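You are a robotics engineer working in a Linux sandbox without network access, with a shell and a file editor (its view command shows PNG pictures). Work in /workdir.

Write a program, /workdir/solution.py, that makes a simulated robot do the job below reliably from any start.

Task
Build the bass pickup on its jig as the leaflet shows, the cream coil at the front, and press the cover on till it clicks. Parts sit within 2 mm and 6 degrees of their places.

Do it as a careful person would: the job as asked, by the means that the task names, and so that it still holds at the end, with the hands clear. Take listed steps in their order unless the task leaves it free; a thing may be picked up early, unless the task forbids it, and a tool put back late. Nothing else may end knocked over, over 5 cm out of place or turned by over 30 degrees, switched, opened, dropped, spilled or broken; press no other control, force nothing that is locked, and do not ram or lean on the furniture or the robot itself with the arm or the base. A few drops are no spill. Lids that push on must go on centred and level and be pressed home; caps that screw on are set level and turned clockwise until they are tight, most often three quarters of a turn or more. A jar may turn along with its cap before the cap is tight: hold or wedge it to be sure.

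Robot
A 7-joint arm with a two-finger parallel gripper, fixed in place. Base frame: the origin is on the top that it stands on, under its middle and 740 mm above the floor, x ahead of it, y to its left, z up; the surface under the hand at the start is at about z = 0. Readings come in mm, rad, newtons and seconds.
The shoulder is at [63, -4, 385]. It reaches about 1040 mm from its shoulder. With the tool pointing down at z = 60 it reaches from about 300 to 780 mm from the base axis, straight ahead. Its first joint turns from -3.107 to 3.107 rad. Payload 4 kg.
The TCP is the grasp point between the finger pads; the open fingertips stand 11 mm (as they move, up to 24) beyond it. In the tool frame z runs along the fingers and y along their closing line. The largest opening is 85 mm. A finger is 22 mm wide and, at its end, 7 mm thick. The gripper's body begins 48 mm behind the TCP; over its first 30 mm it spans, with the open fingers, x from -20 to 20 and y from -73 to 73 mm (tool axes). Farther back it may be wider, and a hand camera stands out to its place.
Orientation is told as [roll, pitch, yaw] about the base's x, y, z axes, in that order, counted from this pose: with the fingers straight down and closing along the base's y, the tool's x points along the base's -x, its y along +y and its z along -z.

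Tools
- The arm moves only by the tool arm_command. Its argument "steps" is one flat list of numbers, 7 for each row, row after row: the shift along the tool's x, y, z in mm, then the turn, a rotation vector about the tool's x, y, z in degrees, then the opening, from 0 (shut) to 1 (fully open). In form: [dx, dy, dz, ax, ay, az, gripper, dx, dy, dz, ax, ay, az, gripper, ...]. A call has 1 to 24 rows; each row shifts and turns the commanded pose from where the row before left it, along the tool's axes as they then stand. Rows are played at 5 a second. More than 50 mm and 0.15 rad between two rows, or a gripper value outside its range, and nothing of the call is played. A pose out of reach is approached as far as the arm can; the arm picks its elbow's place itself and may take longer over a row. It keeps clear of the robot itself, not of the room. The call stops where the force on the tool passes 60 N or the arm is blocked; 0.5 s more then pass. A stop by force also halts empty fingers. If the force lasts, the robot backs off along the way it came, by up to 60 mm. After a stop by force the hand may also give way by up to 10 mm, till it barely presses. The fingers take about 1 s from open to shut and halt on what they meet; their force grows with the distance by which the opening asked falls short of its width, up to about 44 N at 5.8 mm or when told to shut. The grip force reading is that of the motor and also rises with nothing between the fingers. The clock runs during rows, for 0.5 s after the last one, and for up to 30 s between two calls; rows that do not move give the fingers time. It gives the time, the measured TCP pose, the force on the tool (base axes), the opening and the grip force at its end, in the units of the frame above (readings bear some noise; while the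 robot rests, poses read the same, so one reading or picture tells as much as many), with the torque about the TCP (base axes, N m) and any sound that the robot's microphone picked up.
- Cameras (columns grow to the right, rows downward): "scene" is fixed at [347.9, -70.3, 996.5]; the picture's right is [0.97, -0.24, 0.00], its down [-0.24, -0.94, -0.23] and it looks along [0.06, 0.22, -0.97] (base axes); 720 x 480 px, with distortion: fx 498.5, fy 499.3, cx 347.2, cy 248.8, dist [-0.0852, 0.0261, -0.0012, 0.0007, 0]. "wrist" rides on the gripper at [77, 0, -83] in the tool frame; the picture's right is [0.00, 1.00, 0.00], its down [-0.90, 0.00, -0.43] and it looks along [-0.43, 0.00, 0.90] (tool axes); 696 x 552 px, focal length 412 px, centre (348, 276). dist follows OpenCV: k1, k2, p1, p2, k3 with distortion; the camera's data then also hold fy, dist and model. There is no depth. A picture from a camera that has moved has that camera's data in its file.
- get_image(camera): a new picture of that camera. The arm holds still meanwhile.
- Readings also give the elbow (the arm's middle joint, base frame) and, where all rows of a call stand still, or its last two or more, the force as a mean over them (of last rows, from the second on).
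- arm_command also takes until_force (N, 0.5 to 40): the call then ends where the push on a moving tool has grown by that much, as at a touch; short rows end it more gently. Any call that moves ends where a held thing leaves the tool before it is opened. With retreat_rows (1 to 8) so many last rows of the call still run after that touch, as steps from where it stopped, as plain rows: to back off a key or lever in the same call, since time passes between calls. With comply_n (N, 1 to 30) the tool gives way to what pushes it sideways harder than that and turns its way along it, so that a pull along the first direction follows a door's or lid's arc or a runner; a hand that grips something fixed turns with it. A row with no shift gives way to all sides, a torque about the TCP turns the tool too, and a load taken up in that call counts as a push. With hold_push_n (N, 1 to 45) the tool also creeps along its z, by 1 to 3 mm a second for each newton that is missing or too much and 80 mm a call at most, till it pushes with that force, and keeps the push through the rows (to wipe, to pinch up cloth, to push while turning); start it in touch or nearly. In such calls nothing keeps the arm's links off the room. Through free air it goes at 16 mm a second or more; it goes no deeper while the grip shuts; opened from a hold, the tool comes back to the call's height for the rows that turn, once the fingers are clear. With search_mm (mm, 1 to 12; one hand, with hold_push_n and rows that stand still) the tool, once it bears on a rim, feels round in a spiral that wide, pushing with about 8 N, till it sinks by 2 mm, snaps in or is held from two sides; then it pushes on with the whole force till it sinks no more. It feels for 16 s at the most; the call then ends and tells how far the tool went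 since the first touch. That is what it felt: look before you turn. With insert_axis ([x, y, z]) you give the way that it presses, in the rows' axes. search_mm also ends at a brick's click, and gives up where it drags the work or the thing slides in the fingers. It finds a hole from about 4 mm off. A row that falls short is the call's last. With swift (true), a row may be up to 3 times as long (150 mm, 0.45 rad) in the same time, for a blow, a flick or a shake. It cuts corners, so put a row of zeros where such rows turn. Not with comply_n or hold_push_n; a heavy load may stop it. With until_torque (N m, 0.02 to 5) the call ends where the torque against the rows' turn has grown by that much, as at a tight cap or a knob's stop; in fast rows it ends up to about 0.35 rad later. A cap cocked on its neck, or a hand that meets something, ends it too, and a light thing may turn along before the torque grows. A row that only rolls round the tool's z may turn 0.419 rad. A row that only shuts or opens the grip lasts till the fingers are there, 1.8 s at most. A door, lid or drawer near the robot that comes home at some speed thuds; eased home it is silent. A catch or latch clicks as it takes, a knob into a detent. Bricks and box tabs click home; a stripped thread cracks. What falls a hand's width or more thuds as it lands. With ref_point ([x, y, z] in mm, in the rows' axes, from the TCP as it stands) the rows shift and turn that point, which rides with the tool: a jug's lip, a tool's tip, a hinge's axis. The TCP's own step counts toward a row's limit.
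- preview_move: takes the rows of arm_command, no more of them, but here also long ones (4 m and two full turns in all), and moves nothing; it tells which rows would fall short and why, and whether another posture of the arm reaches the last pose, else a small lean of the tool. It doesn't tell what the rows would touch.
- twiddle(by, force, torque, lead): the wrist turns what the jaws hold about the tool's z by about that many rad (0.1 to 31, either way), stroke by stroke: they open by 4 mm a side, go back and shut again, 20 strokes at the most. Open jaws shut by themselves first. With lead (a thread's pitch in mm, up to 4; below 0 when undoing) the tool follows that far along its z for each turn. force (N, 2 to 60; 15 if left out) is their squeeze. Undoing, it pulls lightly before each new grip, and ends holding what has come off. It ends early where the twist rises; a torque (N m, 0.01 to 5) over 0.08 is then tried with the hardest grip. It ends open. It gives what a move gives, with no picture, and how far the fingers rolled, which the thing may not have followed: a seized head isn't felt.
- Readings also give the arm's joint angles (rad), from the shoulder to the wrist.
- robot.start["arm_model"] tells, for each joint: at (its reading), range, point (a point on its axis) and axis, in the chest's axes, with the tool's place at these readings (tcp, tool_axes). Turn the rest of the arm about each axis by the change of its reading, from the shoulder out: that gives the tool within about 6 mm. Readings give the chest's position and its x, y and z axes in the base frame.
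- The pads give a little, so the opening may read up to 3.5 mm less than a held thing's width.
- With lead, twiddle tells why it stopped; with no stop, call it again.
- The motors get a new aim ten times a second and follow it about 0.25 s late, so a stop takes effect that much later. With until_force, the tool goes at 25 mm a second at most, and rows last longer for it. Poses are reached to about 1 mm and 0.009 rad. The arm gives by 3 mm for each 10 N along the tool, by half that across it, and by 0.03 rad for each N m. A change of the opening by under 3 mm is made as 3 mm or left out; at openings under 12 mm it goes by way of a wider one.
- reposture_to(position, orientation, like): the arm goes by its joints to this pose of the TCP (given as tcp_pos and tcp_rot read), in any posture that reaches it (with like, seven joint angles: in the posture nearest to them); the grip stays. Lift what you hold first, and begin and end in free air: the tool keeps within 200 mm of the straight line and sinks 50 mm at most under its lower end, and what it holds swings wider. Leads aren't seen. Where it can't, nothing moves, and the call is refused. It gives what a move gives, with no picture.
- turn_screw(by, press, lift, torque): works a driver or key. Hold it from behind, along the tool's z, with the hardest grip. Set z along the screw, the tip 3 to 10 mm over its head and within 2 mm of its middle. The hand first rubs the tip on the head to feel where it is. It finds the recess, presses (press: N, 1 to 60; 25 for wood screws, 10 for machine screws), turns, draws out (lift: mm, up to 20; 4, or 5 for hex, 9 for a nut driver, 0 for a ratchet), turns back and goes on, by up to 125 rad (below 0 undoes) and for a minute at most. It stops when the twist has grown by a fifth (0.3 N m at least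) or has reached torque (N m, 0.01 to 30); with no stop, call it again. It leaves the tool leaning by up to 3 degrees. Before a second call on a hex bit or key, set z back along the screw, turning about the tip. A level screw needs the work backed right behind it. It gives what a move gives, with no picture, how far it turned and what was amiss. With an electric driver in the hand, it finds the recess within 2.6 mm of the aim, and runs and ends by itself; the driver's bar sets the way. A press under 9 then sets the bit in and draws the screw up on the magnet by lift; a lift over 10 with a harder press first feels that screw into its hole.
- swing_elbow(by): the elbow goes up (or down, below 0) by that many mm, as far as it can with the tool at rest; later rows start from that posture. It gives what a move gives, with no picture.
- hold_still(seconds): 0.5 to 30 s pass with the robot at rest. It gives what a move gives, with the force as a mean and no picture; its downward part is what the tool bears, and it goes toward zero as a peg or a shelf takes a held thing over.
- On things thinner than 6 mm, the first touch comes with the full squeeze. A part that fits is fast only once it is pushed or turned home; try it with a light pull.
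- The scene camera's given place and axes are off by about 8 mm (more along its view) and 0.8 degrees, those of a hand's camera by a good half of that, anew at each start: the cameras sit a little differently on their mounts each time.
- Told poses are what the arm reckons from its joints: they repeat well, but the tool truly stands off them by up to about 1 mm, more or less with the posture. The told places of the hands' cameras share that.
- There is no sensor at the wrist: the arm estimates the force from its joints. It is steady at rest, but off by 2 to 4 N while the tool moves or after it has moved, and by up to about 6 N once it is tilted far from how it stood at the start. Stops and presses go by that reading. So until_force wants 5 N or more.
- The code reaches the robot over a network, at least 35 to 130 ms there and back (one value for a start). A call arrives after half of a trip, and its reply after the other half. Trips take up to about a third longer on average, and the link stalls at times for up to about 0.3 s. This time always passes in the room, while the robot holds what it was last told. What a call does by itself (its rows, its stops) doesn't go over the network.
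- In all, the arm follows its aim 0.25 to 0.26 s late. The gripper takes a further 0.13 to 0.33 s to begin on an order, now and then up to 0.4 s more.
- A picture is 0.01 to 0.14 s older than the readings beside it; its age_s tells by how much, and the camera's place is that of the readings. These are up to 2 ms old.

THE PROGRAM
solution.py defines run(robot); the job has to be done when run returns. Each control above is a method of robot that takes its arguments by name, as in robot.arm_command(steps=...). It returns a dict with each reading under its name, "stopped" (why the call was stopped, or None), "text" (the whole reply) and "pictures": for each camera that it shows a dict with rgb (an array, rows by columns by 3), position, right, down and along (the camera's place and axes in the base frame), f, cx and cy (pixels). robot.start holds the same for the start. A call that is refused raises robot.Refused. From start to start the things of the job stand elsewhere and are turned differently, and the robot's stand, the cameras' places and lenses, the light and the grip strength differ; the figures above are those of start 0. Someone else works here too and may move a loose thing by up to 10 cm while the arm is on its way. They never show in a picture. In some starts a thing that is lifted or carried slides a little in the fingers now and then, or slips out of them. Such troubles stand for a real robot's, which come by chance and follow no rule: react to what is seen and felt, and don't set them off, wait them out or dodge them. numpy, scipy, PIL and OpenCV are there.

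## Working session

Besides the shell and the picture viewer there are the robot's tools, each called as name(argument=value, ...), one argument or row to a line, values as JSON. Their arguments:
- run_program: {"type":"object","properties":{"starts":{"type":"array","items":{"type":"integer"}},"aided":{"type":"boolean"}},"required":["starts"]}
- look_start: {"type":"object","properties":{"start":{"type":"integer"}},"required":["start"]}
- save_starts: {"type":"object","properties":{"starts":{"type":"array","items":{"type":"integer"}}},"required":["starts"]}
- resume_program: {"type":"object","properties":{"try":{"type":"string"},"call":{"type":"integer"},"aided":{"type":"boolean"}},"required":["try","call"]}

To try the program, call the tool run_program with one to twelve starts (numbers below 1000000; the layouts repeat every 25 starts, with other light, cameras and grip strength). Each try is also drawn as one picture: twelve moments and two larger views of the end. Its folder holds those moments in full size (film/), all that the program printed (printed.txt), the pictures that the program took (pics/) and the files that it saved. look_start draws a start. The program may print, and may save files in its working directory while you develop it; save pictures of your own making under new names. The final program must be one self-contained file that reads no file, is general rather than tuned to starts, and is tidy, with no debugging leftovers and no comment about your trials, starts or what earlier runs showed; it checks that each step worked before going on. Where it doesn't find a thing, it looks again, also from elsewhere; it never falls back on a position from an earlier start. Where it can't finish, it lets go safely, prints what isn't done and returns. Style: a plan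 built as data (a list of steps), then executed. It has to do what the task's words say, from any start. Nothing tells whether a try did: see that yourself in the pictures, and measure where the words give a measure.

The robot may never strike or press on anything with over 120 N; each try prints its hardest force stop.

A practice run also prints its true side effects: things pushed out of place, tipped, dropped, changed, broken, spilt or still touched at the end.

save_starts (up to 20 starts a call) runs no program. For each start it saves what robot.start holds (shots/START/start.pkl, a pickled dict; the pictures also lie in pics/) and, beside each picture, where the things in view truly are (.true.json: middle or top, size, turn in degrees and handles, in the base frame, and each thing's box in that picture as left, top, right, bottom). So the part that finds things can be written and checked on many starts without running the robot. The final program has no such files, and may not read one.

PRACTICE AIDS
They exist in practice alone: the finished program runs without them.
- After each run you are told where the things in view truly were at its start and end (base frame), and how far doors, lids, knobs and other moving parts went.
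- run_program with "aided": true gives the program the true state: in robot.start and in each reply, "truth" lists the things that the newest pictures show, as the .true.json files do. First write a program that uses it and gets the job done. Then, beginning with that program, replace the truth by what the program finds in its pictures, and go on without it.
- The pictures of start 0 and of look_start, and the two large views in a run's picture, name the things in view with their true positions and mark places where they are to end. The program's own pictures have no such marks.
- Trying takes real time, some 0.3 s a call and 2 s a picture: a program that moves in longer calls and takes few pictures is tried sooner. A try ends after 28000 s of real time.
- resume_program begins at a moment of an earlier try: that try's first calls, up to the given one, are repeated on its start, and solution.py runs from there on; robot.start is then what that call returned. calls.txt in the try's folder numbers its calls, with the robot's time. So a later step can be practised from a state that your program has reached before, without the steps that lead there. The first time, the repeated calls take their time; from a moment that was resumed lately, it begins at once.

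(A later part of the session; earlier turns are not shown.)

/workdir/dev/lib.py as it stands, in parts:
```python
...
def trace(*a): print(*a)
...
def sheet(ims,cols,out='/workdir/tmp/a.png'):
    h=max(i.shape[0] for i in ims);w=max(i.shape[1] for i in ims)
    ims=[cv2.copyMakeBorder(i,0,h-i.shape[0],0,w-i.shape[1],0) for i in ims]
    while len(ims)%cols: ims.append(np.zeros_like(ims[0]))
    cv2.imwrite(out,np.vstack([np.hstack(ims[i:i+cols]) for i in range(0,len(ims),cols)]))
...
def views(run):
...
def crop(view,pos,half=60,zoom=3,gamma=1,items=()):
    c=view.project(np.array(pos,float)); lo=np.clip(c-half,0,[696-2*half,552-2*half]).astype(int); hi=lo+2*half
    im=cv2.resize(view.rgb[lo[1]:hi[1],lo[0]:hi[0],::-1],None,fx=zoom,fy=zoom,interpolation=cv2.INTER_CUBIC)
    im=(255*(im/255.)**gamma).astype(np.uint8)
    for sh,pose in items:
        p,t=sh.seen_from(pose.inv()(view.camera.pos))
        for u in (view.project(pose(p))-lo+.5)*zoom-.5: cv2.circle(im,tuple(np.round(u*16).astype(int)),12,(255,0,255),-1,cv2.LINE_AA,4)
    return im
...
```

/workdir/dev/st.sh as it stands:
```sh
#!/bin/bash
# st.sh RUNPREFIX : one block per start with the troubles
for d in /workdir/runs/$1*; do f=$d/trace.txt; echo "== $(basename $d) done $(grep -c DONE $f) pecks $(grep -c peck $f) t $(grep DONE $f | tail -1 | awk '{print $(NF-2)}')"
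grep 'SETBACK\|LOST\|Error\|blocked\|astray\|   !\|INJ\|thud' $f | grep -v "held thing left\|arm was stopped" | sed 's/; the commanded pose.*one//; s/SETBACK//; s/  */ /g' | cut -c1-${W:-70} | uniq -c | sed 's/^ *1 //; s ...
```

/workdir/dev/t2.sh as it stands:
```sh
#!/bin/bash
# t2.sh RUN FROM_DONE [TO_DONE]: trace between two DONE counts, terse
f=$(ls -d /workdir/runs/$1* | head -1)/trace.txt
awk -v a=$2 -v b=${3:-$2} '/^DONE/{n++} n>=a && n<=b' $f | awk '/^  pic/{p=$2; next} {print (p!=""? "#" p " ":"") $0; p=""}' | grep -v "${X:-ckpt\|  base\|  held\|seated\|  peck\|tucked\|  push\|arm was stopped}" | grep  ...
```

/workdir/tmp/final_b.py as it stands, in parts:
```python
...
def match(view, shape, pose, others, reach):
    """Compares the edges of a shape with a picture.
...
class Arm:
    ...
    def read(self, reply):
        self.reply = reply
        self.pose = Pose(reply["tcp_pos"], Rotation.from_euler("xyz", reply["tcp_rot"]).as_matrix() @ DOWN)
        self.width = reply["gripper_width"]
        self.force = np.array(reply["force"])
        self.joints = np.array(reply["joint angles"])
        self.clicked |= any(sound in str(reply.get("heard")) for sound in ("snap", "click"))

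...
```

run_program(
  starts=[323,324,325,326,327,328,329,330,331,332,333,334],
  aided=true,
)

```text
start 323: the program ran to its end; ended at 530 s after 260 calls; force stops 0; side effects: none; picture: runs/049_start323/film.png
truly, at the start (base frame, mm): pickup base plate middle [537.0, -421.0, 10.0], turned -38.0 degrees; ceramic bar middle [483.0, -335.0, 5.0], turned -149.0 degrees; maple spacer middle [519.0, -115.0, 14.0], turned -45.0 degrees; cream coil middle [805.0, -314.0, 6.0], turned 101.0 degrees; maple spacer middle [567.0, -66.0, 14.0], turned -45.0 degrees; black coil middle [659.0, -148.0, 6.0], turned -52.0 degrees; pole piece middle [572.0, 22.0, 12.0], turned 105.0 degrees; pole piece middle [688.0, -211.0, 12.0], turned 49.0 degrees; pole piece middle [449.0, -255.0, 12.0], turned 105.0 degrees; pole piece middle [761.0, -265.0, 12.0], turned -148.0 degrees; pole piece middle [452.0, -85.0, 12.0], turned -60.0 degrees; pole piece middle [400.0, -335.0, 12.0], turned -152.0 degrees; pole piece middle [432.0, -327.0, 12.0], turned 165.0 degrees; pole piece middle [478.0, -467.0, 12.0], turned 126.0 degrees; pickup cover middle [770.0, -400.0, 12.0], turned -59.0 degrees; pole block middle [455.0, -173.0, 8.0], turned -45.0 degrees
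truly, at the end (base frame, mm): pickup base plate middle [601.0, -276.0, 36.0], turned 135.0 degrees; ceramic bar middle [601.0, -277.0, 34.0], turned 135.0 degrees; cream coil middle [593.0, -284.0, 45.0], turned 135.0 degrees; black coil middle [610.0, -268.0, 45.0], turned -45.0 degrees; pole piece middle [630.0, -288.0, 41.0], turned 80.0 degrees; pole piece middle [573.0, -264.0, 41.0], turned 53.0 degrees; pole piece middle [586.0, -277.0, 41.0], turned 130.0 degrees; pole piece middle [600.0, -290.0, 41.0], turned -140.0 degrees; pole piece middle [617.0, -274.0, 41.0], turned -79.0 degrees; pole piece middle [589.0, -248.0, 41.0], turned -126.0 degrees; pole piece middle [613.0, -304.0, 41.0], turned -167.0 degrees; pole piece middle [603.0, -261.0, 41.0], turned 145.0 degrees; pickup cover middle [601.0, -276.0, 41.0], turned -45.0 degrees; pole block middle [455.0, -173.0, 8.0], turned -45.0 degrees; slotted block middle [543.0, -91.0, 6.0], turned -45.0 degrees; plate block middle [689.0, -435.0, 8.0], turned -45.0 degrees
The pickup is built.

start 324: the program ran to its end; ended at 573 s after 274 calls; force stops 0; side effects: none; picture: runs/049_start324/film.png
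truly, at the start (base frame, mm): pickup base plate middle [641.0, -496.0, 10.0], turned 156.0 degrees; ceramic bar middle [706.0, -192.0, 5.0], turned -127.0 degrees; maple spacer middle [519.0, -115.0, 14.0], turned -45.0 degrees; cream coil middle [811.0, -336.0, 6.0], turned -39.0 degrees; maple spacer middle [567.0, -66.0, 14.0], turned -45.0 degrees; black coil middle [635.0, -181.0, 6.0], turned -163.0 degrees; pole piece middle [639.0, -84.0, 12.0], turned -127.0 degrees; pole piece middle [697.0, -263.0, 12.0], turned -87.0 degrees; pole piece middle [290.0, -205.0, 12.0], turned -172.0 degrees; pole piece middle [571.0, -172.0, 12.0], turned 72.0 degrees; pole piece middle [603.0, -152.0, 12.0], turned -80.0 degrees; pole piece middle [524.0, 13.0, 12.0], turned 131.0 degrees; pole piece middle [756.0, -206.0, 12.0], turned -39.0 degrees; pole piece middle [580.0, -384.0, 12.0], turned 50.0 degrees; pickup cover middle [755.0, -368.0, 12.0], turned -51.0 degrees; leaflet middle [434.0, 278.0, 133.0], turned -45.0 degrees
truly, at the end (base frame, mm): pickup base plate middle [601.0, -276.0, 36.0], turned 135.0 degrees; ceramic bar middle [601.0, -277.0, 34.0], turned 135.0 degrees; cream coil middle [593.0, -284.0, 45.0], turned -45.0 degrees; black coil middle [609.0, -267.0, 45.0], turned 135.0 degrees; pole piece middle [603.0, -261.0, 41.0], turned -145.0 degrees; pole piece middle [573.0, -264.0, 41.0], turned -81.0 degrees; pole piece middle [629.0, -288.0, 41.0], turned -145.0 degrees; pole piece middle [586.0, -278.0, 41.0], turned 108.0 degrees; pole piece middle [613.0, -304.0, 41.0], turned -70.0 degrees; pole piece middle [616.0, -274.0, 41.0], turned 101.0 degrees; pole piece middle [589.0, -247.0, 41.0], turned -27.0 degrees; pole piece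 middle [599.0, -291.0, 41.0], turned 80.0 degrees; pickup cover middle [601.0, -276.0, 41.0], turned -45.0 degrees; pole block middle [455.0, -173.0, 8.0], turned -45.0 degrees; slotted block middle [543.0, -91.0, 6.0], turned -45.0 degrees; plate block middle [689.0, -435.0, 8.0], turned -45.0 degrees
The pickup is built.

start 325: the program ran to its end; ended at 643 s after 328 calls; force stops 0; side effects: none; picture: runs/049_start325/film.png
truly, at the start (base frame, mm): pickup base plate middle [604.0, 163.0, 22.0], turned 151.0 degrees; ceramic bar middle [214.0, 81.0, 5.0], turned -139.0 degrees; maple spacer middle [143.0, 305.0, 14.0], turned 8.0 degrees; cream coil middle [494.0, 333.0, 6.0], turned 1.0 degrees; maple spacer middle [133.0, 372.0, 14.0], turned 8.0 degrees; black coil middle [389.0, 322.0, 6.0], turned 36.0 degrees; pole piece middle [291.0, 153.0, 12.0], turned 144.0 degrees; pole piece middle [342.0, 94.0, 12.0], turned -95.0 degrees; pole piece middle [273.0, 106.0, 12.0], turned -124.0 degrees; pickup cover middle [518.0, 271.0, 12.0], turned -9.0 degrees; plate block middle [535.0, 157.0, 8.0], turned 31.0 degrees
truly, at the end (base frame, mm): pickup base plate middle [320.0, 230.0, 36.0], turned -180.0 degrees; ceramic bar middle [320.0, 230.0, 34.0], turned -180.0 degrees; cream coil middle [321.0, 218.0, 45.0], turned 0.0 degrees; maple spacer middle [324.0, 297.0, 10.0], turned -55.0 degrees; black coil middle [321.0, 241.0, 44.0], turned 0.0 degrees; pole piece middle [330.0, 218.0, 41.0], turned -1.0 degrees; pole piece middle [292.0, 218.0, 41.0], turned 145.0 degrees; pole piece middle [330.0, 241.0, 41.0], turned -11.0 degrees; pole piece middle [292.0, 241.0, 41.0], turned -78.0 degrees; pole piece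 middle [349.0, 218.0, 41.0], turned -111.0 degrees; pole piece middle [311.0, 241.0, 41.0], turned -33.0 degrees; pole piece middle [349.0, 242.0, 41.0], turned -101.0 degrees; pole piece middle [311.0, 218.0, 41.0], turned 36.0 degrees; pickup cover middle [320.0, 230.0, 41.0], turned 0.0 degrees; pole block middle [144.0, 200.0, 8.0], turned 0.0 degrees; slotted block middle [138.0, 338.0, 6.0], turned 8.0 degrees
The pickup is built.

start 326: the program ran to its end; ended at 533 s after 260 calls; force stops 0; side effects: none; picture: runs/049_start326/film.png
truly, at the start (base frame, mm): pickup base plate middle [741.0, -537.0, 20.0], turned -64.0 degrees; ceramic bar middle [569.0, -55.0, 14.0], turned -59.0 degrees; maple spacer middle [540.0, -73.0, 14.0], turned -59.0 degrees; cream coil middle [825.0, -323.0, 6.0], turned -18.0 degrees; maple spacer middle [598.0, -38.0, 14.0], turned -59.0 degrees; black coil middle [745.0, -252.0, 6.0], turned -64.0 degrees; pole piece middle [626.0, -144.0, 12.0], turned -81.0 degrees; pole piece middle [416.0, -265.0, 12.0], turned 110.0 degrees; pole piece middle [460.0, -284.0, 12.0], turned 24.0 degrees; pole piece middle [647.0, -179.0, 12.0], turned -70.0 degrees; pole piece middle [657.0, -224.0, 12.0], turned 115.0 degrees; pole piece middle [538.0, 35.0, 12.0], turned 72.0 degrees; pole piece middle [492.0, -115.0, 12.0], turned -65.0 degrees; pole piece middle [363.0, -131.0, 12.0], turned -11.0 degrees; pickup cover middle [749.0, -380.0, 12.0], turned -57.0 degrees; slotted block middle [569.0, -55.0, 6.0], turned -59.0 degrees
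truly, at the end (base frame, mm): pickup base plate middle [601.0, -276.0, 36.0], turned 135.0 degrees; ceramic bar middle [601.0, -276.0, 34.0], turned -45.0 degrees; cream coil middle [593.0, -285.0, 45.0], turned -45.0 degrees; black coil middle [610.0, -268.0, 45.0], turned -45.0 degrees; pole piece middle [599.0, -291.0, 41.0], turned -102.0 degrees; pole piece middle [589.0, -248.0, 41.0], turned 121.0 degrees; pole piece middle [613.0, -305.0, 41.0], turned 34.0 degrees; pole piece middle [587.0, -278.0, 41.0], turned -79.0 degrees; pole piece middle [573.0, -264.0, 41.0], turned 123.0 degrees; pole piece middle [630.0, -288.0, 41.0], turned 69.0 degrees; pole piece middle [603.0, -261.0, 41.0], turned -70.0 degrees; pole piece middle [616.0, -274.0, 41.0], turned -8.0 degrees; pickup cover middle [601.0, -276.0, 41.0], turned -45.0 degrees; pole block middle [455.0, -173.0, 8.0], turned -45.0 degrees; slotted block middle [569.0, -55.0, 6.0], turned -59.0 degrees; plate block middle [689.0, -473.0, 8.0], turned -31.0 degrees
The pickup is built.

start 327: the program ran to its end; ended at 574 s after 281 calls; force stops 0; side effects: none; picture: runs/049_start327/film.png
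truly, at the start (base frame, mm): pickup base plate middle [13.0, -687.0, 18.0], turned 31.0 degrees; ceramic bar middle [101.0, -507.0, 5.0], turned 42.0 degrees; maple spacer middle [254.0, -335.0, 14.0], turned -81.0 degrees; cream coil middle [360.0, -708.0, 6.0], turned -131.0 degrees; maple spacer middle [321.0, -324.0, 14.0], turned -81.0 degrees; black coil middle [364.0, -543.0, 6.0], turned -96.0 degrees; pole piece middle [-4.0, -292.0, 12.0], turned 144.0 degrees; pole piece middle [257.0, -633.0, 12.0], turned -131.0 degrees; pole piece middle [150.0, -639.0, 12.0], turned 67.0 degrees; pole piece middle [308.0, -533.0, 12.0], turned -103.0 degrees; pole piece middle [162.0, -290.0, 5.0], turned -180.0 degrees; pole piece middle [389.0, -476.0, 12.0], turned -49.0 degrees; pole piece middle [318.0, -569.0, 12.0], turned -164.0 degrees; pole piece middle [155.0, -562.0, 12.0], turned 159.0 degrees; pickup cover middle [223.0, -746.0, 12.0], turned -70.0 degrees; pole block middle [132.0, -376.0, 8.0], turned -97.0 degrees
truly, at the end (base frame, mm): pickup base plate middle [230.0, -520.0, 36.0], turned 90.0 degrees; ceramic bar middle [230.0, -521.0, 34.0], turned 90.0 degrees; cream coil middle [218.0, -520.0, 45.0], turned 90.0 degrees; maple spacer middle [251.0, -521.0, 34.0], turned -90.0 degrees; black coil middle [242.0, -520.0, 45.0], turned -90.0 degrees; pole piece middle [242.0, -530.0, 41.0], turned -169.0 degrees; pole piece middle [219.0, -549.0, 41.0], turned -121.0 degrees; pole piece middle [242.0, -491.0, 41.0], turned 79.0 degrees; pole piece middle [218.0, -492.0, 41.0], turned -93.0 degrees; pole piece middle [242.0, -549.0, 41.0], turned -95.0 degrees; pole piece middle [242.0, -510.0, 41.0], turned -49.0 degrees; pole piece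 middle [219.0, -530.0, 41.0], turned -163.0 degrees; pole piece middle [219.0, -511.0, 41.0], turned 169.0 degrees; pickup cover middle [230.0, -520.0, 41.0], turned -90.0 degrees; pole block middle [132.0, -376.0, 8.0], turned -97.0 degrees; slotted block middle [288.0, -329.0, 6.0], turned -81.0 degrees
The pickup is built.

start 328: the program ran to its end; ended at 507 s after 254 calls; force stops 0; side effects: none; picture: runs/049_start328/film.png
truly, at the start (base frame, mm): pickup base plate middle [152.0, -593.0, 22.0], turned 176.0 degrees; ceramic bar middle [45.0, -328.0, 5.0], turned 130.0 degrees; maple spacer middle [263.0, -151.0, 14.0], turned -90.0 degrees; cream coil middle [388.0, -510.0, 6.0], turned -110.0 degrees; maple spacer middle [331.0, -152.0, 14.0], turned -90.0 degrees; black coil middle [311.0, -381.0, 6.0], turned -84.0 degrees; pole piece middle [395.0, -362.0, 12.0], turned 149.0 degrees; pole piece middle [310.0, -261.0, 12.0], turned -8.0 degrees; pole piece middle [329.0, -307.0, 12.0], turned 154.0 degrees; pole piece middle [360.0, -235.0, 12.0], turned -133.0 degrees; pole piece middle [374.0, -323.0, 12.0], turned 30.0 degrees; pole piece middle [82.0, -207.0, 12.0], turned -117.0 degrees; pole piece middle [123.0, -298.0, 12.0], turned 86.0 degrees; pole piece middle [241.0, -505.0, 12.0], turned 157.0 degrees; pickup cover middle [300.0, -530.0, 12.0], turned -84.0 degrees; plate block middle [170.0, -535.0, 8.0], turned -70.0 degrees
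truly, at the end (base frame, mm): pickup base plate middle [230.0, -320.0, 36.0], turned -90.0 degrees; ceramic bar middle [231.0, -321.0, 34.0], turned 90.0 degrees; cream coil middle [218.0, -320.0, 45.0], turned -90.0 degrees; black coil middle [242.0, -320.0, 45.0], turned -90.0 degrees; pole piece middle [242.0, -311.0, 41.0], turned 136.0 degrees; pole piece middle [218.0, -292.0, 41.0], turned -9.0 degrees; pole piece middle [219.0, -311.0, 41.0], turned 146.0 degrees; pole piece middle [242.0, -292.0, 41.0], turned -160.0 degrees; pole piece middle [219.0, -349.0, 41.0], turned 20.0 degrees; pole piece middle [242.0, -349.0, 41.0], turned -93.0 degrees; pole piece middle [219.0, -330.0, 41.0], turned 108.0 degrees; pole piece middle [242.0, -330.0, 41.0], turned 168.0 degrees; pickup cover middle [230.0, -320.0, 41.0], turned -90.0 degrees; pole block middle [200.0, -144.0, 8.0], turned -90.0 degrees; slotted block middle [297.0, -152.0, 6.0], turned -90.0 degrees; plate block middle [170.0, -535.0, 8.0], turned -69.0 degrees
The pickup is built.

start 329: the program ran to its end; ended at 619 s after 296 calls; force stops 0; side effects: none; picture: runs/049_start329/film.png
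truly, at the start (base frame, mm): pickup base plate middle [737.0, -238.0, 18.0], turned 142.0 degrees; ceramic bar middle [402.0, -340.0, 5.0], turned 7.0 degrees; maple spacer middle [545.0, -138.0, 14.0], turned -45.0 degrees; cream coil middle [857.0, -315.0, 6.0], turned -63.0 degrees; maple spacer middle [593.0, -90.0, 14.0], turned -45.0 degrees; black coil middle [767.0, -252.0, 6.0], turned -67.0 degrees; pole piece middle [441.0, -399.0, 12.0], turned 8.0 degrees; pole piece middle [513.0, -382.0, 12.0], turned 129.0 degrees; pole piece middle [591.0, -137.0, 21.0], turned 84.0 degrees; pole piece middle [655.0, -135.0, 12.0], turned -31.0 degrees; pole piece middle [658.0, -176.0, 12.0], turned 145.0 degrees; pole piece middle [515.0, -309.0, 12.0], turned -58.0 degrees; pole piece middle [526.0, -177.0, 12.0], turned -38.0 degrees; pole piece middle [579.0, -402.0, 12.0], turned -32.0 degrees; pickup cover middle [829.0, -420.0, 12.0], turned -40.0 degrees; slotted block middle [569.0, -114.0, 6.0], turned -45.0 degrees
truly, at the end (base frame, mm): pickup base plate middle [636.0, -312.0, 36.0], turned 135.0 degrees; ceramic bar middle [637.0, -312.0, 34.0], turned -45.0 degrees; cream coil middle [628.0, -320.0, 45.0], turned 135.0 degrees; black coil middle [645.0, -303.0, 45.0], turned -45.0 degrees; pole piece middle [665.0, -323.0, 41.0], turned 41.0 degrees; pole piece middle [648.0, -340.0, 41.0], turned 150.0 degrees; pole piece middle [651.0, -310.0, 41.0], turned 93.0 degrees; pole piece middle [638.0, -297.0, 41.0], turned -33.0 degrees; pole piece middle [635.0, -327.0, 41.0], turned 158.0 degrees; pole piece middle [621.0, -313.0, 41.0], turned -56.0 degrees; pole piece middle [625.0, -283.0, 41.0], turned -94.0 degrees; pole piece middle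 [608.0, -300.0, 41.0], turned 2.0 degrees; pickup cover middle [636.0, -312.0, 41.0], turned -45.0 degrees; pole block middle [491.0, -208.0, 8.0], turned -45.0 degrees; plate block middle [725.0, -470.0, 8.0], turned -45.0 degrees; slotted block middle [569.0, -114.0, 6.0], turned -45.0 degrees
The pickup is built.

start 330: the program ran to its end; ended at 500 s after 247 calls; force stops 0; side effects: none; picture: runs/049_start330/film.png
truly, at the start (base frame, mm): pickup base plate middle [118.0, -673.0, 10.0], turned 59.0 degrees; ceramic bar middle [137.0, -480.0, 5.0], turned 71.0 degrees; maple spacer middle [293.0, -238.0, 14.0], turned -90.0 degrees; cream coil middle [358.0, -590.0, 6.0], turned -109.0 degrees; maple spacer middle [361.0, -238.0, 14.0], turned -90.0 degrees; black coil middle [341.0, -361.0, 6.0], turned 73.0 degrees; pole piece middle [40.0, -411.0, 12.0], turned 6.0 degrees; pole piece middle [250.0, -317.0, 12.0], turned 175.0 degrees; pole piece middle [26.0, -314.0, 12.0], turned -37.0 degrees; pole piece middle [157.0, -369.0, 12.0], turned 119.0 degrees; pole piece middle [62.0, -551.0, 12.0], turned 171.0 degrees; pole piece middle [251.0, -533.0, 12.0], turned -177.0 degrees; pole piece middle [104.0, -288.0, 12.0], turned -159.0 degrees; pole piece middle [430.0, -255.0, 12.0], turned 180.0 degrees; pickup cover middle [283.0, -611.0, 12.0], turned -98.0 degrees; plate block middle [185.0, -612.0, 8.0], turned -78.0 degrees
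truly, at the end (base frame, mm): pickup base plate middle [230.0, -420.0, 36.0], turned 90.0 degrees; ceramic bar middle [230.0, -420.0, 34.0], turned 90.0 degrees; cream coil middle [218.0, -421.0, 45.0], turned -90.0 degrees; black coil middle [242.0, -420.0, 45.0], turned 90.0 degrees; pole piece middle [241.0, -392.0, 41.0], turned 40.0 degrees; pole piece middle [218.0, -411.0, 41.0], turned 178.0 degrees; pole piece middle [241.0, -430.0, 41.0], turned -8.0 degrees; pole piece middle [218.0, -392.0, 41.0], turned 132.0 degrees; pole piece middle [241.0, -411.0, 41.0], turned -169.0 degrees; pole piece middle [218.0, -430.0, 41.0], turned -168.0 degrees; pole piece middle [218.0, -449.0, 41.0], turned -146.0 degrees; pole piece middle [242.0, -449.0, 41.0], turned 130.0 degrees; pickup cover middle [230.0, -420.0, 41.0], turned -90.0 degrees; pole block middle [200.0, -244.0, 8.0], turned -90.0 degrees; plate block middle [185.0, -612.0, 8.0], turned -78.0 degrees; slotted block middle [326.0, -238.0, 6.0], turned -90.0 degrees
The pickup is built.

start 331: the program ran to its end; ended at 542 s after 261 calls; force stops 0; side effects: none; picture: runs/049_start331/film.png
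truly, at the start (base frame, mm): pickup base plate middle [548.0, -458.0, 26.0], turned 176.0 degrees; ceramic bar middle [477.0, -351.0, 5.0], turned 7.0 degrees; maple spacer middle [519.0, -120.0, 14.0], turned -42.0 degrees; cream coil middle [863.0, -378.0, 6.0], turned 114.0 degrees; maple spacer middle [564.0, -69.0, 14.0], turned -42.0 degrees; black coil middle [645.0, -198.0, 6.0], turned -37.0 degrees; pole piece middle [728.0, -204.0, 12.0], turned -154.0 degrees; pole piece middle [439.0, -314.0, 12.0], turned 138.0 degrees; pole piece middle [817.0, -289.0, 12.0], turned 105.0 degrees; pole piece middle [497.0, -277.0, 12.0], turned -173.0 degrees; pole piece middle [465.0, -120.0, 12.0], turned 163.0 degrees; pole piece middle [641.0, -140.0, 12.0], turned 35.0 degrees; pole piece middle [682.0, -357.0, 12.0], turned 111.0 degrees; pole piece middle [701.0, -256.0, 12.0], turned 31.0 degrees; pickup cover middle [746.0, -401.0, 12.0], turned -43.0 degrees; thumb screw middle [323.0, -104.0, 20.0], turned -45.0 degrees
truly, at the end (base frame, mm): pickup base plate middle [601.0, -276.0, 36.0], turned -45.0 degrees; ceramic bar middle [601.0, -277.0, 34.0], turned -45.0 degrees; cream coil middle [593.0, -284.0, 45.0], turned 135.0 degrees; black coil middle [610.0, -268.0, 45.0], turned -45.0 degrees; pole piece middle [590.0, -248.0, 41.0], turned -145.0 degrees; pole piece middle [603.0, -261.0, 41.0], turned 160.0 degrees; pole piece middle [630.0, -288.0, 41.0], turned 108.0 degrees; pole piece middle [586.0, -277.0, 41.0], turned -168.0 degrees; pole piece middle [617.0, -275.0, 41.0], turned 129.0 degrees; pole piece middle [613.0, -304.0, 41.0], turned 32.0 degrees; pole piece middle [600.0, -291.0, 41.0], turned 124.0 degrees; pole piece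 middle [573.0, -264.0, 41.0], turned 40.0 degrees; pickup cover middle [601.0, -276.0, 41.0], turned -45.0 degrees; pole block middle [455.0, -173.0, 8.0], turned -45.0 degrees; slotted block middle [542.0, -95.0, 6.0], turned -42.0 degrees; plate block middle [584.0, -461.0, 8.0], turned -12.0 degrees
The pickup is built.

start 332: the program ran to its end; ended at 608 s after 302 calls; force stops 0; side effects: none; picture: runs/049_start332/film.png
truly, at the start (base frame, mm): pickup base plate middle [481.0, 100.0, 10.0], turned -145.0 degrees; ceramic bar middle [249.0, 107.0, 5.0], turned 101.0 degrees; maple spacer middle [148.0, 286.0, 14.0], turned 0.0 degrees; cream coil middle [484.0, 394.0, 6.0], turned 0.0 degrees; maple spacer middle [148.0, 354.0, 14.0], turned 0.0 degrees; black coil middle [393.0, 343.0, 6.0], turned -111.0 degrees; pole piece middle [378.0, 156.0, 12.0], turned 157.0 degrees; pole piece middle [325.0, 293.0, 12.0], turned -98.0 degrees; pole piece middle [184.0, 111.0, 12.0], turned -122.0 degrees; pole piece middle [276.0, 381.0, 12.0], turned -31.0 degrees; pole piece middle [200.0, -6.0, 12.0], turned 146.0 degrees; pole piece middle [203.0, 387.0, 12.0], turned 54.0 degrees; pole piece middle [259.0, 328.0, 12.0], turned -104.0 degrees; pole piece middle [310.0, 392.0, 12.0], turned -63.0 degrees; pickup cover middle [512.0, 309.0, 12.0], turned 10.0 degrees; slotted block middle [148.0, 320.0, 6.0], turned 0.0 degrees
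truly, at the end (base frame, mm): pickup base plate middle [320.0, 230.0, 36.0], turned 0.0 degrees; ceramic bar middle [320.0, 230.0, 34.0], turned 0.0 degrees; cream coil middle [321.0, 218.0, 45.0], turned 0.0 degrees; black coil middle [321.0, 242.0, 45.0], turned 180.0 degrees; pole piece middle [311.0, 219.0, 41.0], turned 147.0 degrees; pole piece middle [292.0, 219.0, 41.0], turned -167.0 degrees; pole piece middle [311.0, 242.0, 41.0], turned -131.0 degrees; pole piece middle [349.0, 219.0, 41.0], turned -63.0 degrees; pole piece middle [349.0, 242.0, 41.0], turned 168.0 degrees; pole piece middle [330.0, 242.0, 41.0], turned 23.0 degrees; pole piece middle [330.0, 218.0, 41.0], turned -147.0 degrees; pole piece middle [292.0, 242.0, 41.0], turned -60.0 degrees; pickup cover middle [320.0, 230.0, 41.0], turned 0.0 degrees; pole block middle [144.0, 200.0, 8.0], turned 0.0 degrees; plate block middle [495.0, 180.0, 8.0], turned 0.0 degrees; slotted block middle [148.0, 320.0, 6.0], turned 0.0 degrees
The pickup is built.

start 333: the program ran to its end; ended at 497 s after 250 calls; force stops 0; side effects: none; picture: runs/049_start333/film.png
truly, at the start (base frame, mm): pickup base plate middle [683.0, -529.0, 18.0], turned 38.0 degrees; ceramic bar middle [593.0, -161.0, 5.0], turned 44.0 degrees; maple spacer middle [513.0, -88.0, 14.0], turned -57.0 degrees; cream coil middle [762.0, -272.0, 6.0], turned -70.0 degrees; maple spacer middle [570.0, -51.0, 14.0], turned -57.0 degrees; black coil middle [693.0, -208.0, 6.0], turned 78.0 degrees; pole piece middle [628.0, -174.0, 12.0], turned 3.0 degrees; pole piece middle [619.0, -411.0, 12.0], turned 159.0 degrees; pole piece middle [684.0, -132.0, 12.0], turned -118.0 degrees; pole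 piece middle [459.0, -310.0, 12.0], turned -61.0 degrees; pole piece middle [510.0, -407.0, 12.0], turned -45.0 degrees; pole piece middle [450.0, -351.0, 12.0], turned -85.0 degrees; pole piece middle [330.0, -308.0, 12.0], turned -46.0 degrees; pole piece middle [430.0, -291.0, 12.0], turned -7.0 degrees; pickup cover middle [757.0, -387.0, 12.0], turned -43.0 degrees; pole block middle [455.0, -173.0, 8.0], turned -45.0 degrees
truly, at the end (base frame, mm): pickup base plate middle [601.0, -276.0, 36.0], turned 135.0 degrees; ceramic bar middle [602.0, -276.0, 34.0], turned -45.0 degrees; cream coil middle [593.0, -284.0, 45.0], turned -45.0 degrees; black coil middle [610.0, -267.0, 45.0], turned 135.0 degrees; pole piece middle [573.0, -264.0, 41.0], turned 10.0 degrees; pole piece middle [587.0, -277.0, 41.0], turned 180.0 degrees; pole piece middle [590.0, -248.0, 41.0], turned -123.0 degrees; pole piece middle [600.0, -291.0, 41.0], turned -34.0 degrees; pole piece middle [613.0, -304.0, 41.0], turned -31.0 degrees; pole piece middle [603.0, -261.0, 41.0], turned -58.0 degrees; pole piece middle [630.0, -288.0, 41.0], turned -6.0 degrees; pole piece middle [616.0, -274.0, 41.0], turned 18.0 degrees; pickup cover middle [601.0, -276.0, 41.0], turned -45.0 degrees; pole block middle [455.0, -173.0, 8.0], turned -45.0 degrees; slotted block middle [542.0, -69.0, 6.0], turned -57.0 degrees; leaflet middle [851.0, -102.0, 133.0], turned -41.0 degrees
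The pickup is built.

start 334: the program ran to its end; ended at 632 s after 317 calls; force stops 0; side effects: none; picture: runs/049_start334/film.png
truly, at the start (base frame, mm): pickup base plate middle [359.0, 99.0, 10.0], turned 180.0 degrees; ceramic bar middle [317.0, 51.0, 5.0], turned 7.0 degrees; maple spacer middle [134.0, 290.0, 14.0], turned 1.0 degrees; cream coil middle [450.0, 337.0, 6.0], turned -13.0 degrees; maple spacer middle [132.0, 358.0, 14.0], turned 1.0 degrees; black coil middle [365.0, 347.0, 6.0], turned -75.0 degrees; pole piece middle [284.0, 397.0, 12.0], turned 38.0 degrees; pole piece middle [152.0, 325.0, 21.0], turned 65.0 degrees; pole piece middle [302.0, 366.0, 12.0], turned -47.0 degrees; pole piece middle [438.0, 232.0, 12.0], turned 142.0 degrees; pole piece middle [466.0, 385.0, 12.0], turned -102.0 degrees; pole piece middle [138.0, 264.0, 12.0], turned -81.0 degrees; pole piece middle [460.0, 335.0, 12.0], turned -42.0 degrees; pole piece middle [215.0, 327.0, 12.0], turned -135.0 degrees; pickup cover middle [527.0, 241.0, 12.0], turned 0.0 degrees; plate block middle [495.0, 180.0, 8.0], turned 0.0 degrees
truly, at the end (base frame, mm): pickup base plate middle [320.0, 230.0, 36.0], turned 180.0 degrees; ceramic bar middle [321.0, 230.0, 34.0], turned 0.0 degrees; maple spacer middle [321.0, 209.0, 34.0], turned -1.0 degrees; cream coil middle [320.0, 218.0, 45.0], turned 0.0 degrees; maple spacer middle [321.0, 251.0, 34.0], turned 0.0 degrees; black coil middle [321.0, 241.0, 45.0], turned 179.0 degrees; pole piece middle [349.0, 218.0, 41.0], turned 9.0 degrees; pole piece middle [311.0, 242.0, 41.0], turned 12.0 degrees; pole piece middle [311.0, 218.0, 41.0], turned -67.0 degrees; pole piece middle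 [292.0, 218.0, 41.0], turned 142.0 degrees; pole piece middle [330.0, 241.0, 41.0], turned -123.0 degrees; pole piece middle [292.0, 242.0, 41.0], turned -105.0 degrees; pole piece middle [349.0, 241.0, 41.0], turned -52.0 degrees; pole piece middle [330.0, 218.0, 41.0], turned -165.0 degrees; pickup cover middle [320.0, 230.0, 41.0], turned 0.0 degrees; pole block middle [144.0, 200.0, 8.0], turned 0.0 degrees
The pickup is built.
```

```bash
cd /workdir; N=30 dev/st.sh 049
```

```text
== 049_start323 done 15 pecks 12 t 528.9

== 049_start324 done 15 pecks 12 t 571.3
LOST black coil [ 634.34 -180.71 49.04] [ 634.4 -181. 74.7];
== 049_start325 done 15 pecks 16 t 642.2
LOST black coil [346.83 273.58 100. ] [318.3 241.3 84.9];a coil stood on its edge;the black coil is not where it was;
== 049_start326 done 15 pecks 12 t 531.6

== 049_start327 done 15 pecks 12 t 573.2

== 049_start328 done 15 pecks 12 t 505.4

== 049_start329 done 15 pecks 12 t 616.5

== 049_start330 done 15 pecks 12 t 498.5

== 049_start331 done 15 pecks 12 t 540.9

== 049_start332 done 15 pecks 12 t 606.2
LOST bar [459.63 109.96 56.56] [459.5 110.4 86.7];the black coil is not where it was;
== 049_start333 done 15 pecks 13 t 496.2

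== 049_start334 done 15 pecks 12 t 631.4
the bar is not where it was;2  the spacer does not go in;blocked by pole piece;
```

```bash
cd /workdir && X="ckpt\|  held" S="pole\|tray\|block\|cover" dev/t2.sh 049_start325 5 | head -70; X="ckpt\|  base" S="pole\|tray\|block\|cover" dev/t2.sh 049_start334 1 3 | head -70
```

```text
DONE cream coil onto the front posts 270.0 call 123
#37 again black coil [((0.6), '(388.5 321.7 -0.1 | 0 0 36.2)', )]
take black coil tool (388.5 321.7 31.2 | 0 0 -143.7) 22.6 35 T
 shut (0.1 -0.1 0.2 | -0.1 0 0) 22.4 38.9
 ! 130 284.8 stopped in row 8: the held thing left the tool [] {}
 short stopped in row 8: the held thing left the tool [-0.5 -0.2 0.81] [ 0.9 0.7 0.3 2.1 -0.7 0.3 -0.04]
!! the arm was stopped on its way
LOST black coil [346.8 273.5 100. ] [318.3 241.3 84.9]
 stock black coil on edge 0.6 (325.0 303.0 -0.8 | 0 0 1.7)
#43 base [ 0.1 -0.1 -0.24] (0.4 -0.1 -0.1 | 0 0 0) 0.66
 seated (-0.3 0 -0.7 | 0 -0.3 0) 0.8 [0.3 0 0.93]
 base [ 0.1 -0.1 -0.24] (0.4 -0.1 -0.1 | 0 0 0) 0.66
 base [ 0.1 -0.1 -0.24] (0.4 -0.1 -0.1 | 0 0 0) 0.66
 seated (0 0 0.6 | 0 0.1 0) 0.3 [0. 0 0.7 ]
 base [ 0.1 -0.1 -0.24] (0.4 -0.1 -0.1 | 0 0 0) 0.66
#44 again black coil on edge [((0.7), '(325.8 302.8 -0.8 | 0 0 1.8)', )]
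take black coil on edge tool (325.8 302.8 36.1 | 0 0 -178.1) 11 23 F
 shut (-0.1 0.3 -0.2 | 0.1 0 0.1) 10.8 39.7
aside (398.9 329.9 -0.2 | 0 0 14.2)
rolled (0.6 1.7 0.8 | -42.1 -0.5 -0.1) [-1.3 1.9 3. ] 10.8
!! a coil stood on its edge
 stock black coil 0.7 (394.4 346.4 -0.7 | 0 0 13.4)
#50 again black coil []
!! the black coil is not where it was
 stock black coil 0.6 (446.8 332.9 0 | 0 0 13.5)
#55 again black coil [((0.5), '(447.1 332.8 0 | 0 0 13.6)', )]
take black coil tool (447.1 332.8 31.4 | 0 0 -166.3) 22.6 35 T
 shut (0 0.6 -0.6 | 0 0.1 -0.1) 22.4 39.1
 base [ 0.5 -0.3 -0.12] (0.5 -0.1 -0.1 | 0 0 0.1) 0.55
 peck (0, 0) [0.0 0.3 3.38] [0. 0. 1.1]
#57 base [ 0.1 -0.3 -0.28] (0.2 -0.2 -0.2 | 0 0 0) 0.60
 seated (0 0 0.9 | 0 -0.1 0) 0.2 [0.1 0 1.06]
 base [ 0.1 -0.3 -0.28] (0.2 -0.2 -0.2 | 0 0 0) 0.60
DONE base plate onto the jig's pins 144.6 call 68
#25 again bar []
!! the bar is not where it was
 stock cream coil 0.7 (450.8 337.0 0.1 | 0 0 167.1)
 stock black coil 0.6 (365.4 346.6 0.1 | 0 0 104.8)
 stock spacer 0.8 (134.3 290.2 9.2 | 0 0 1.2)
 stock spacer 0.8 (132.8 358.1 9.4 | 0 0 1.2)
 stock bar 0.6 (365.8 109.2 0.2 | 0 0 7.0)
#30 again bar [((0.4), '(365.3 108.4 0.2 | 0 0 7.1)', ), ((0.2), '(363.5 117.2 0.2 | 0 0 21.3)', )]
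take bar tool (366.7 108.6 30.3 | 0 -8.0 -172.8) 10 22 T
 shut (-0.3 0.4 -0.2 | 0 0 -0.2) 10.0 34.7
#31 held (-0.3 -0.3 -0.4 | 0 -0.4 0) 0.60
 tucked [ 0.7 0.6 -0.16] [0. 1. 8.5]
 seated (0.5 0 -0.6 | 0 0 0) 0.8 [0.5 0 0.7 ]
DONE ceramic bar into the middle channel 187.1 call 92
#33 again spacer [((0.8), '(134.1 289.5 9.2 | 0 0 1.2)', ), ((0.7), '(134.1 289.5 9.2 | 0 0 1.2)', )]
take spacer tool (138.3 289.6 40.0 | 0 -24.0 -178.7) 4.9 12.5 F
 shut (0 0.3 0.3 | 0 0 0.1) 4.8 32.8
#34 held (-0.5 -0.2 -0.1 | 0 -0.1 0) 0.58
aside (460.2 109.4 0.1 | 0 0 15.2)
 down [0.4 0.1 0.19] [ 0.5 -0.3 0.9]
#35 again spacer [((0.8), '(461.0 109.3 0 | 0 0 15.2)', )]
take spacer tool (461.0 109.3 28.4 | 0 0 -164.7) 4.9 17 T
 shut (0 -0.1 0.1 | 0.1 0 0) 4.8 32.0
#36 held (4.1 -0.3 3.9 | 0 -0.7 -0.1) 0.76
 tucked [1.4 0.8 5.28] [ 0.3 -3. 20.7]
!! the spacer does not go in
#37 held (-3.3 -0.1 -0.9 | 0 -1.7 0) 0.79
aside (460.2 109.4 0.1 | 0 0 15.2)
 down [0.6 0.1 2.79] [-1.1 0.2 1.1]
#38 again spacer [((0.8), '(460.1 109.8 0 | 0 0 15.3)', )]
take spacer tool (460.1 109.8 28.4 | 0 0 -164.7) 4.9 17 T
 shut (0.3 -0.2 -0.4 | 0 -0.1 0) 4.8 32.6
#39 held (3.8 -0.3 3.6 | 0 -0.4 0) 0.82
 tucked [ 1.0 -0.3 4.01] [ 0.9 -3.2 16.6]
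!! the spacer does not go in
#40 held (-0.8 -0.1 0 | 0 2.2 0) 0.70
aside (480.2 109.4 0.1 | 0 0 14.5)
 down [-0.1 -0.3 2.56] [-0.3 -1.2 1.2]
#41 again spacer [((0.8), '(477.3 108.4 0 | 0 0 14.6)', )]
take spacer tool (477.3 108.4 28.4 | 0 0 -165.4) 4.9 17 T
 shut (-0.4 0.9 0.5 | -0.1 0.1 0.2) 4.8 32.1
#42 held (-0.1 -0.2 0 | 0 -0.5 0) 0.66
 tucked [ 1.2 -0.2 -0.11] [ 0.7 -3.3 8.1]
 seated (0.3 0 -0.1 | 0 0 0) 0.8 [0.3 0 0.2 ]
DONE spacer into the front channel 305.4 call 147
#44 again spacer [((0.8), '(132.5 357.2 9.3 | 0 0 1.3)', ), ((0.8), '(132.5 357.2 9.3 | 0 0 1.3)', )]
take spacer tool (141.9 357.5 39.0 | 0 -8.0 -178.6) 4.9 12.5 T
 shut (0.1 0 -0.3 | -0.2 -0.3 0.1) 5.2 32.5
#45 held (0 0 0.6 | 0 -0.5 0) 0.66
 tucked [0.4 1.1 0.77] [-1. 2.7 6.4]
 seated (0.5 0.1 0.1 | 0 -0.1 0) 0.8 [0.5 0.1 0.21]
```

```bash
cd /workdir && cat > tmp/t2.py <<'EOF'
import glob,re,collections,numpy as np
C=collections.defaultdict(list); 
for f in sorted(glob.glob('/workdir/runs/0[2-4]*/trace.txt')):
    if int(f.split('/')[3][:3])<27: continue
    last=None
    for l in open(f):
        m=re.match(r'  seated \(.*?\) (\S+)',l)
        if m: last=float(m[1])
        if l.startswith('DONE') and last is not None:
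            k=' '.join(l.split()[1:3]) + (' black' if 'pole' in l and 'black' in l else '') + (' back' if 'back channel' in l else ''); C[k].append((last,f.split('/')[3])); last=None
for k,v in C.items():
    s=np.array([x[0] for x in v]); print(k,len(s),np.quantile(s,[0,.02,.1,.5]).round(2),sorted(v)[:4])
EOF
python tmp/t2.py; cat > tmp/t.py <<'EOF'
exec(open('/workdir/dev/lib.py').read())
V,L=views('049_start325'); J=L[0]['jig']
sheet([crop(V[i],J((0,20,30)),150,2) for i in (38,39,40,41,42,43)],3)
EOF
python tmp/t.py
```

```text
base plate 82 [0.6  0.62 0.66 0.76] [(0.6, '031_start164'), (0.61, '046_start318'), (0.62, '049_start324'), (0.63, '031_start153')]
ceramic bar 82 [0.76 0.79 0.84 0.88] [(0.76, '029_start103'), (0.78, '031_start168'), (0.79, '031_start153'), (0.82, '029_start104')]
spacer into 81 [0.79 0.83 0.85 0.89] [(0.79, '045_start101'), (0.82, '049_start334'), (0.84, '029_start109'), (0.84, '031_start153')]
spacer into back 81 [0.44 0.69 0.74 0.83] [(0.44, '029_start104'), (0.67, '046_start322'), (0.7, '027_start64'), (0.7, '031_start164')]
cream coil 76 [0.7  0.71 0.76 0.86] [(0.7, '031_start164'), (0.71, '029_start109'), (0.71, '031_start153'), (0.72, '046_start318')]
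black coil 72 [0.28 0.64 0.7  0.8 ] [(0.28, '049_start325'), (0.62, '027_start64'), (0.66, '049_start334'), (0.67, '045_start118')]
pole piece 257 [0.48 0.51 0.55 0.62] [(0.48, '049_start334'), (0.49, '031_start164'), (0.49, '049_start334'), (0.5, '045_start118')]
pole piece black 255 [0.4  0.45 0.5  0.65] [(0.4, '049_start334'), (0.41, '049_start325'), (0.44, '029_start109'), (0.44, '029_start109')]
```

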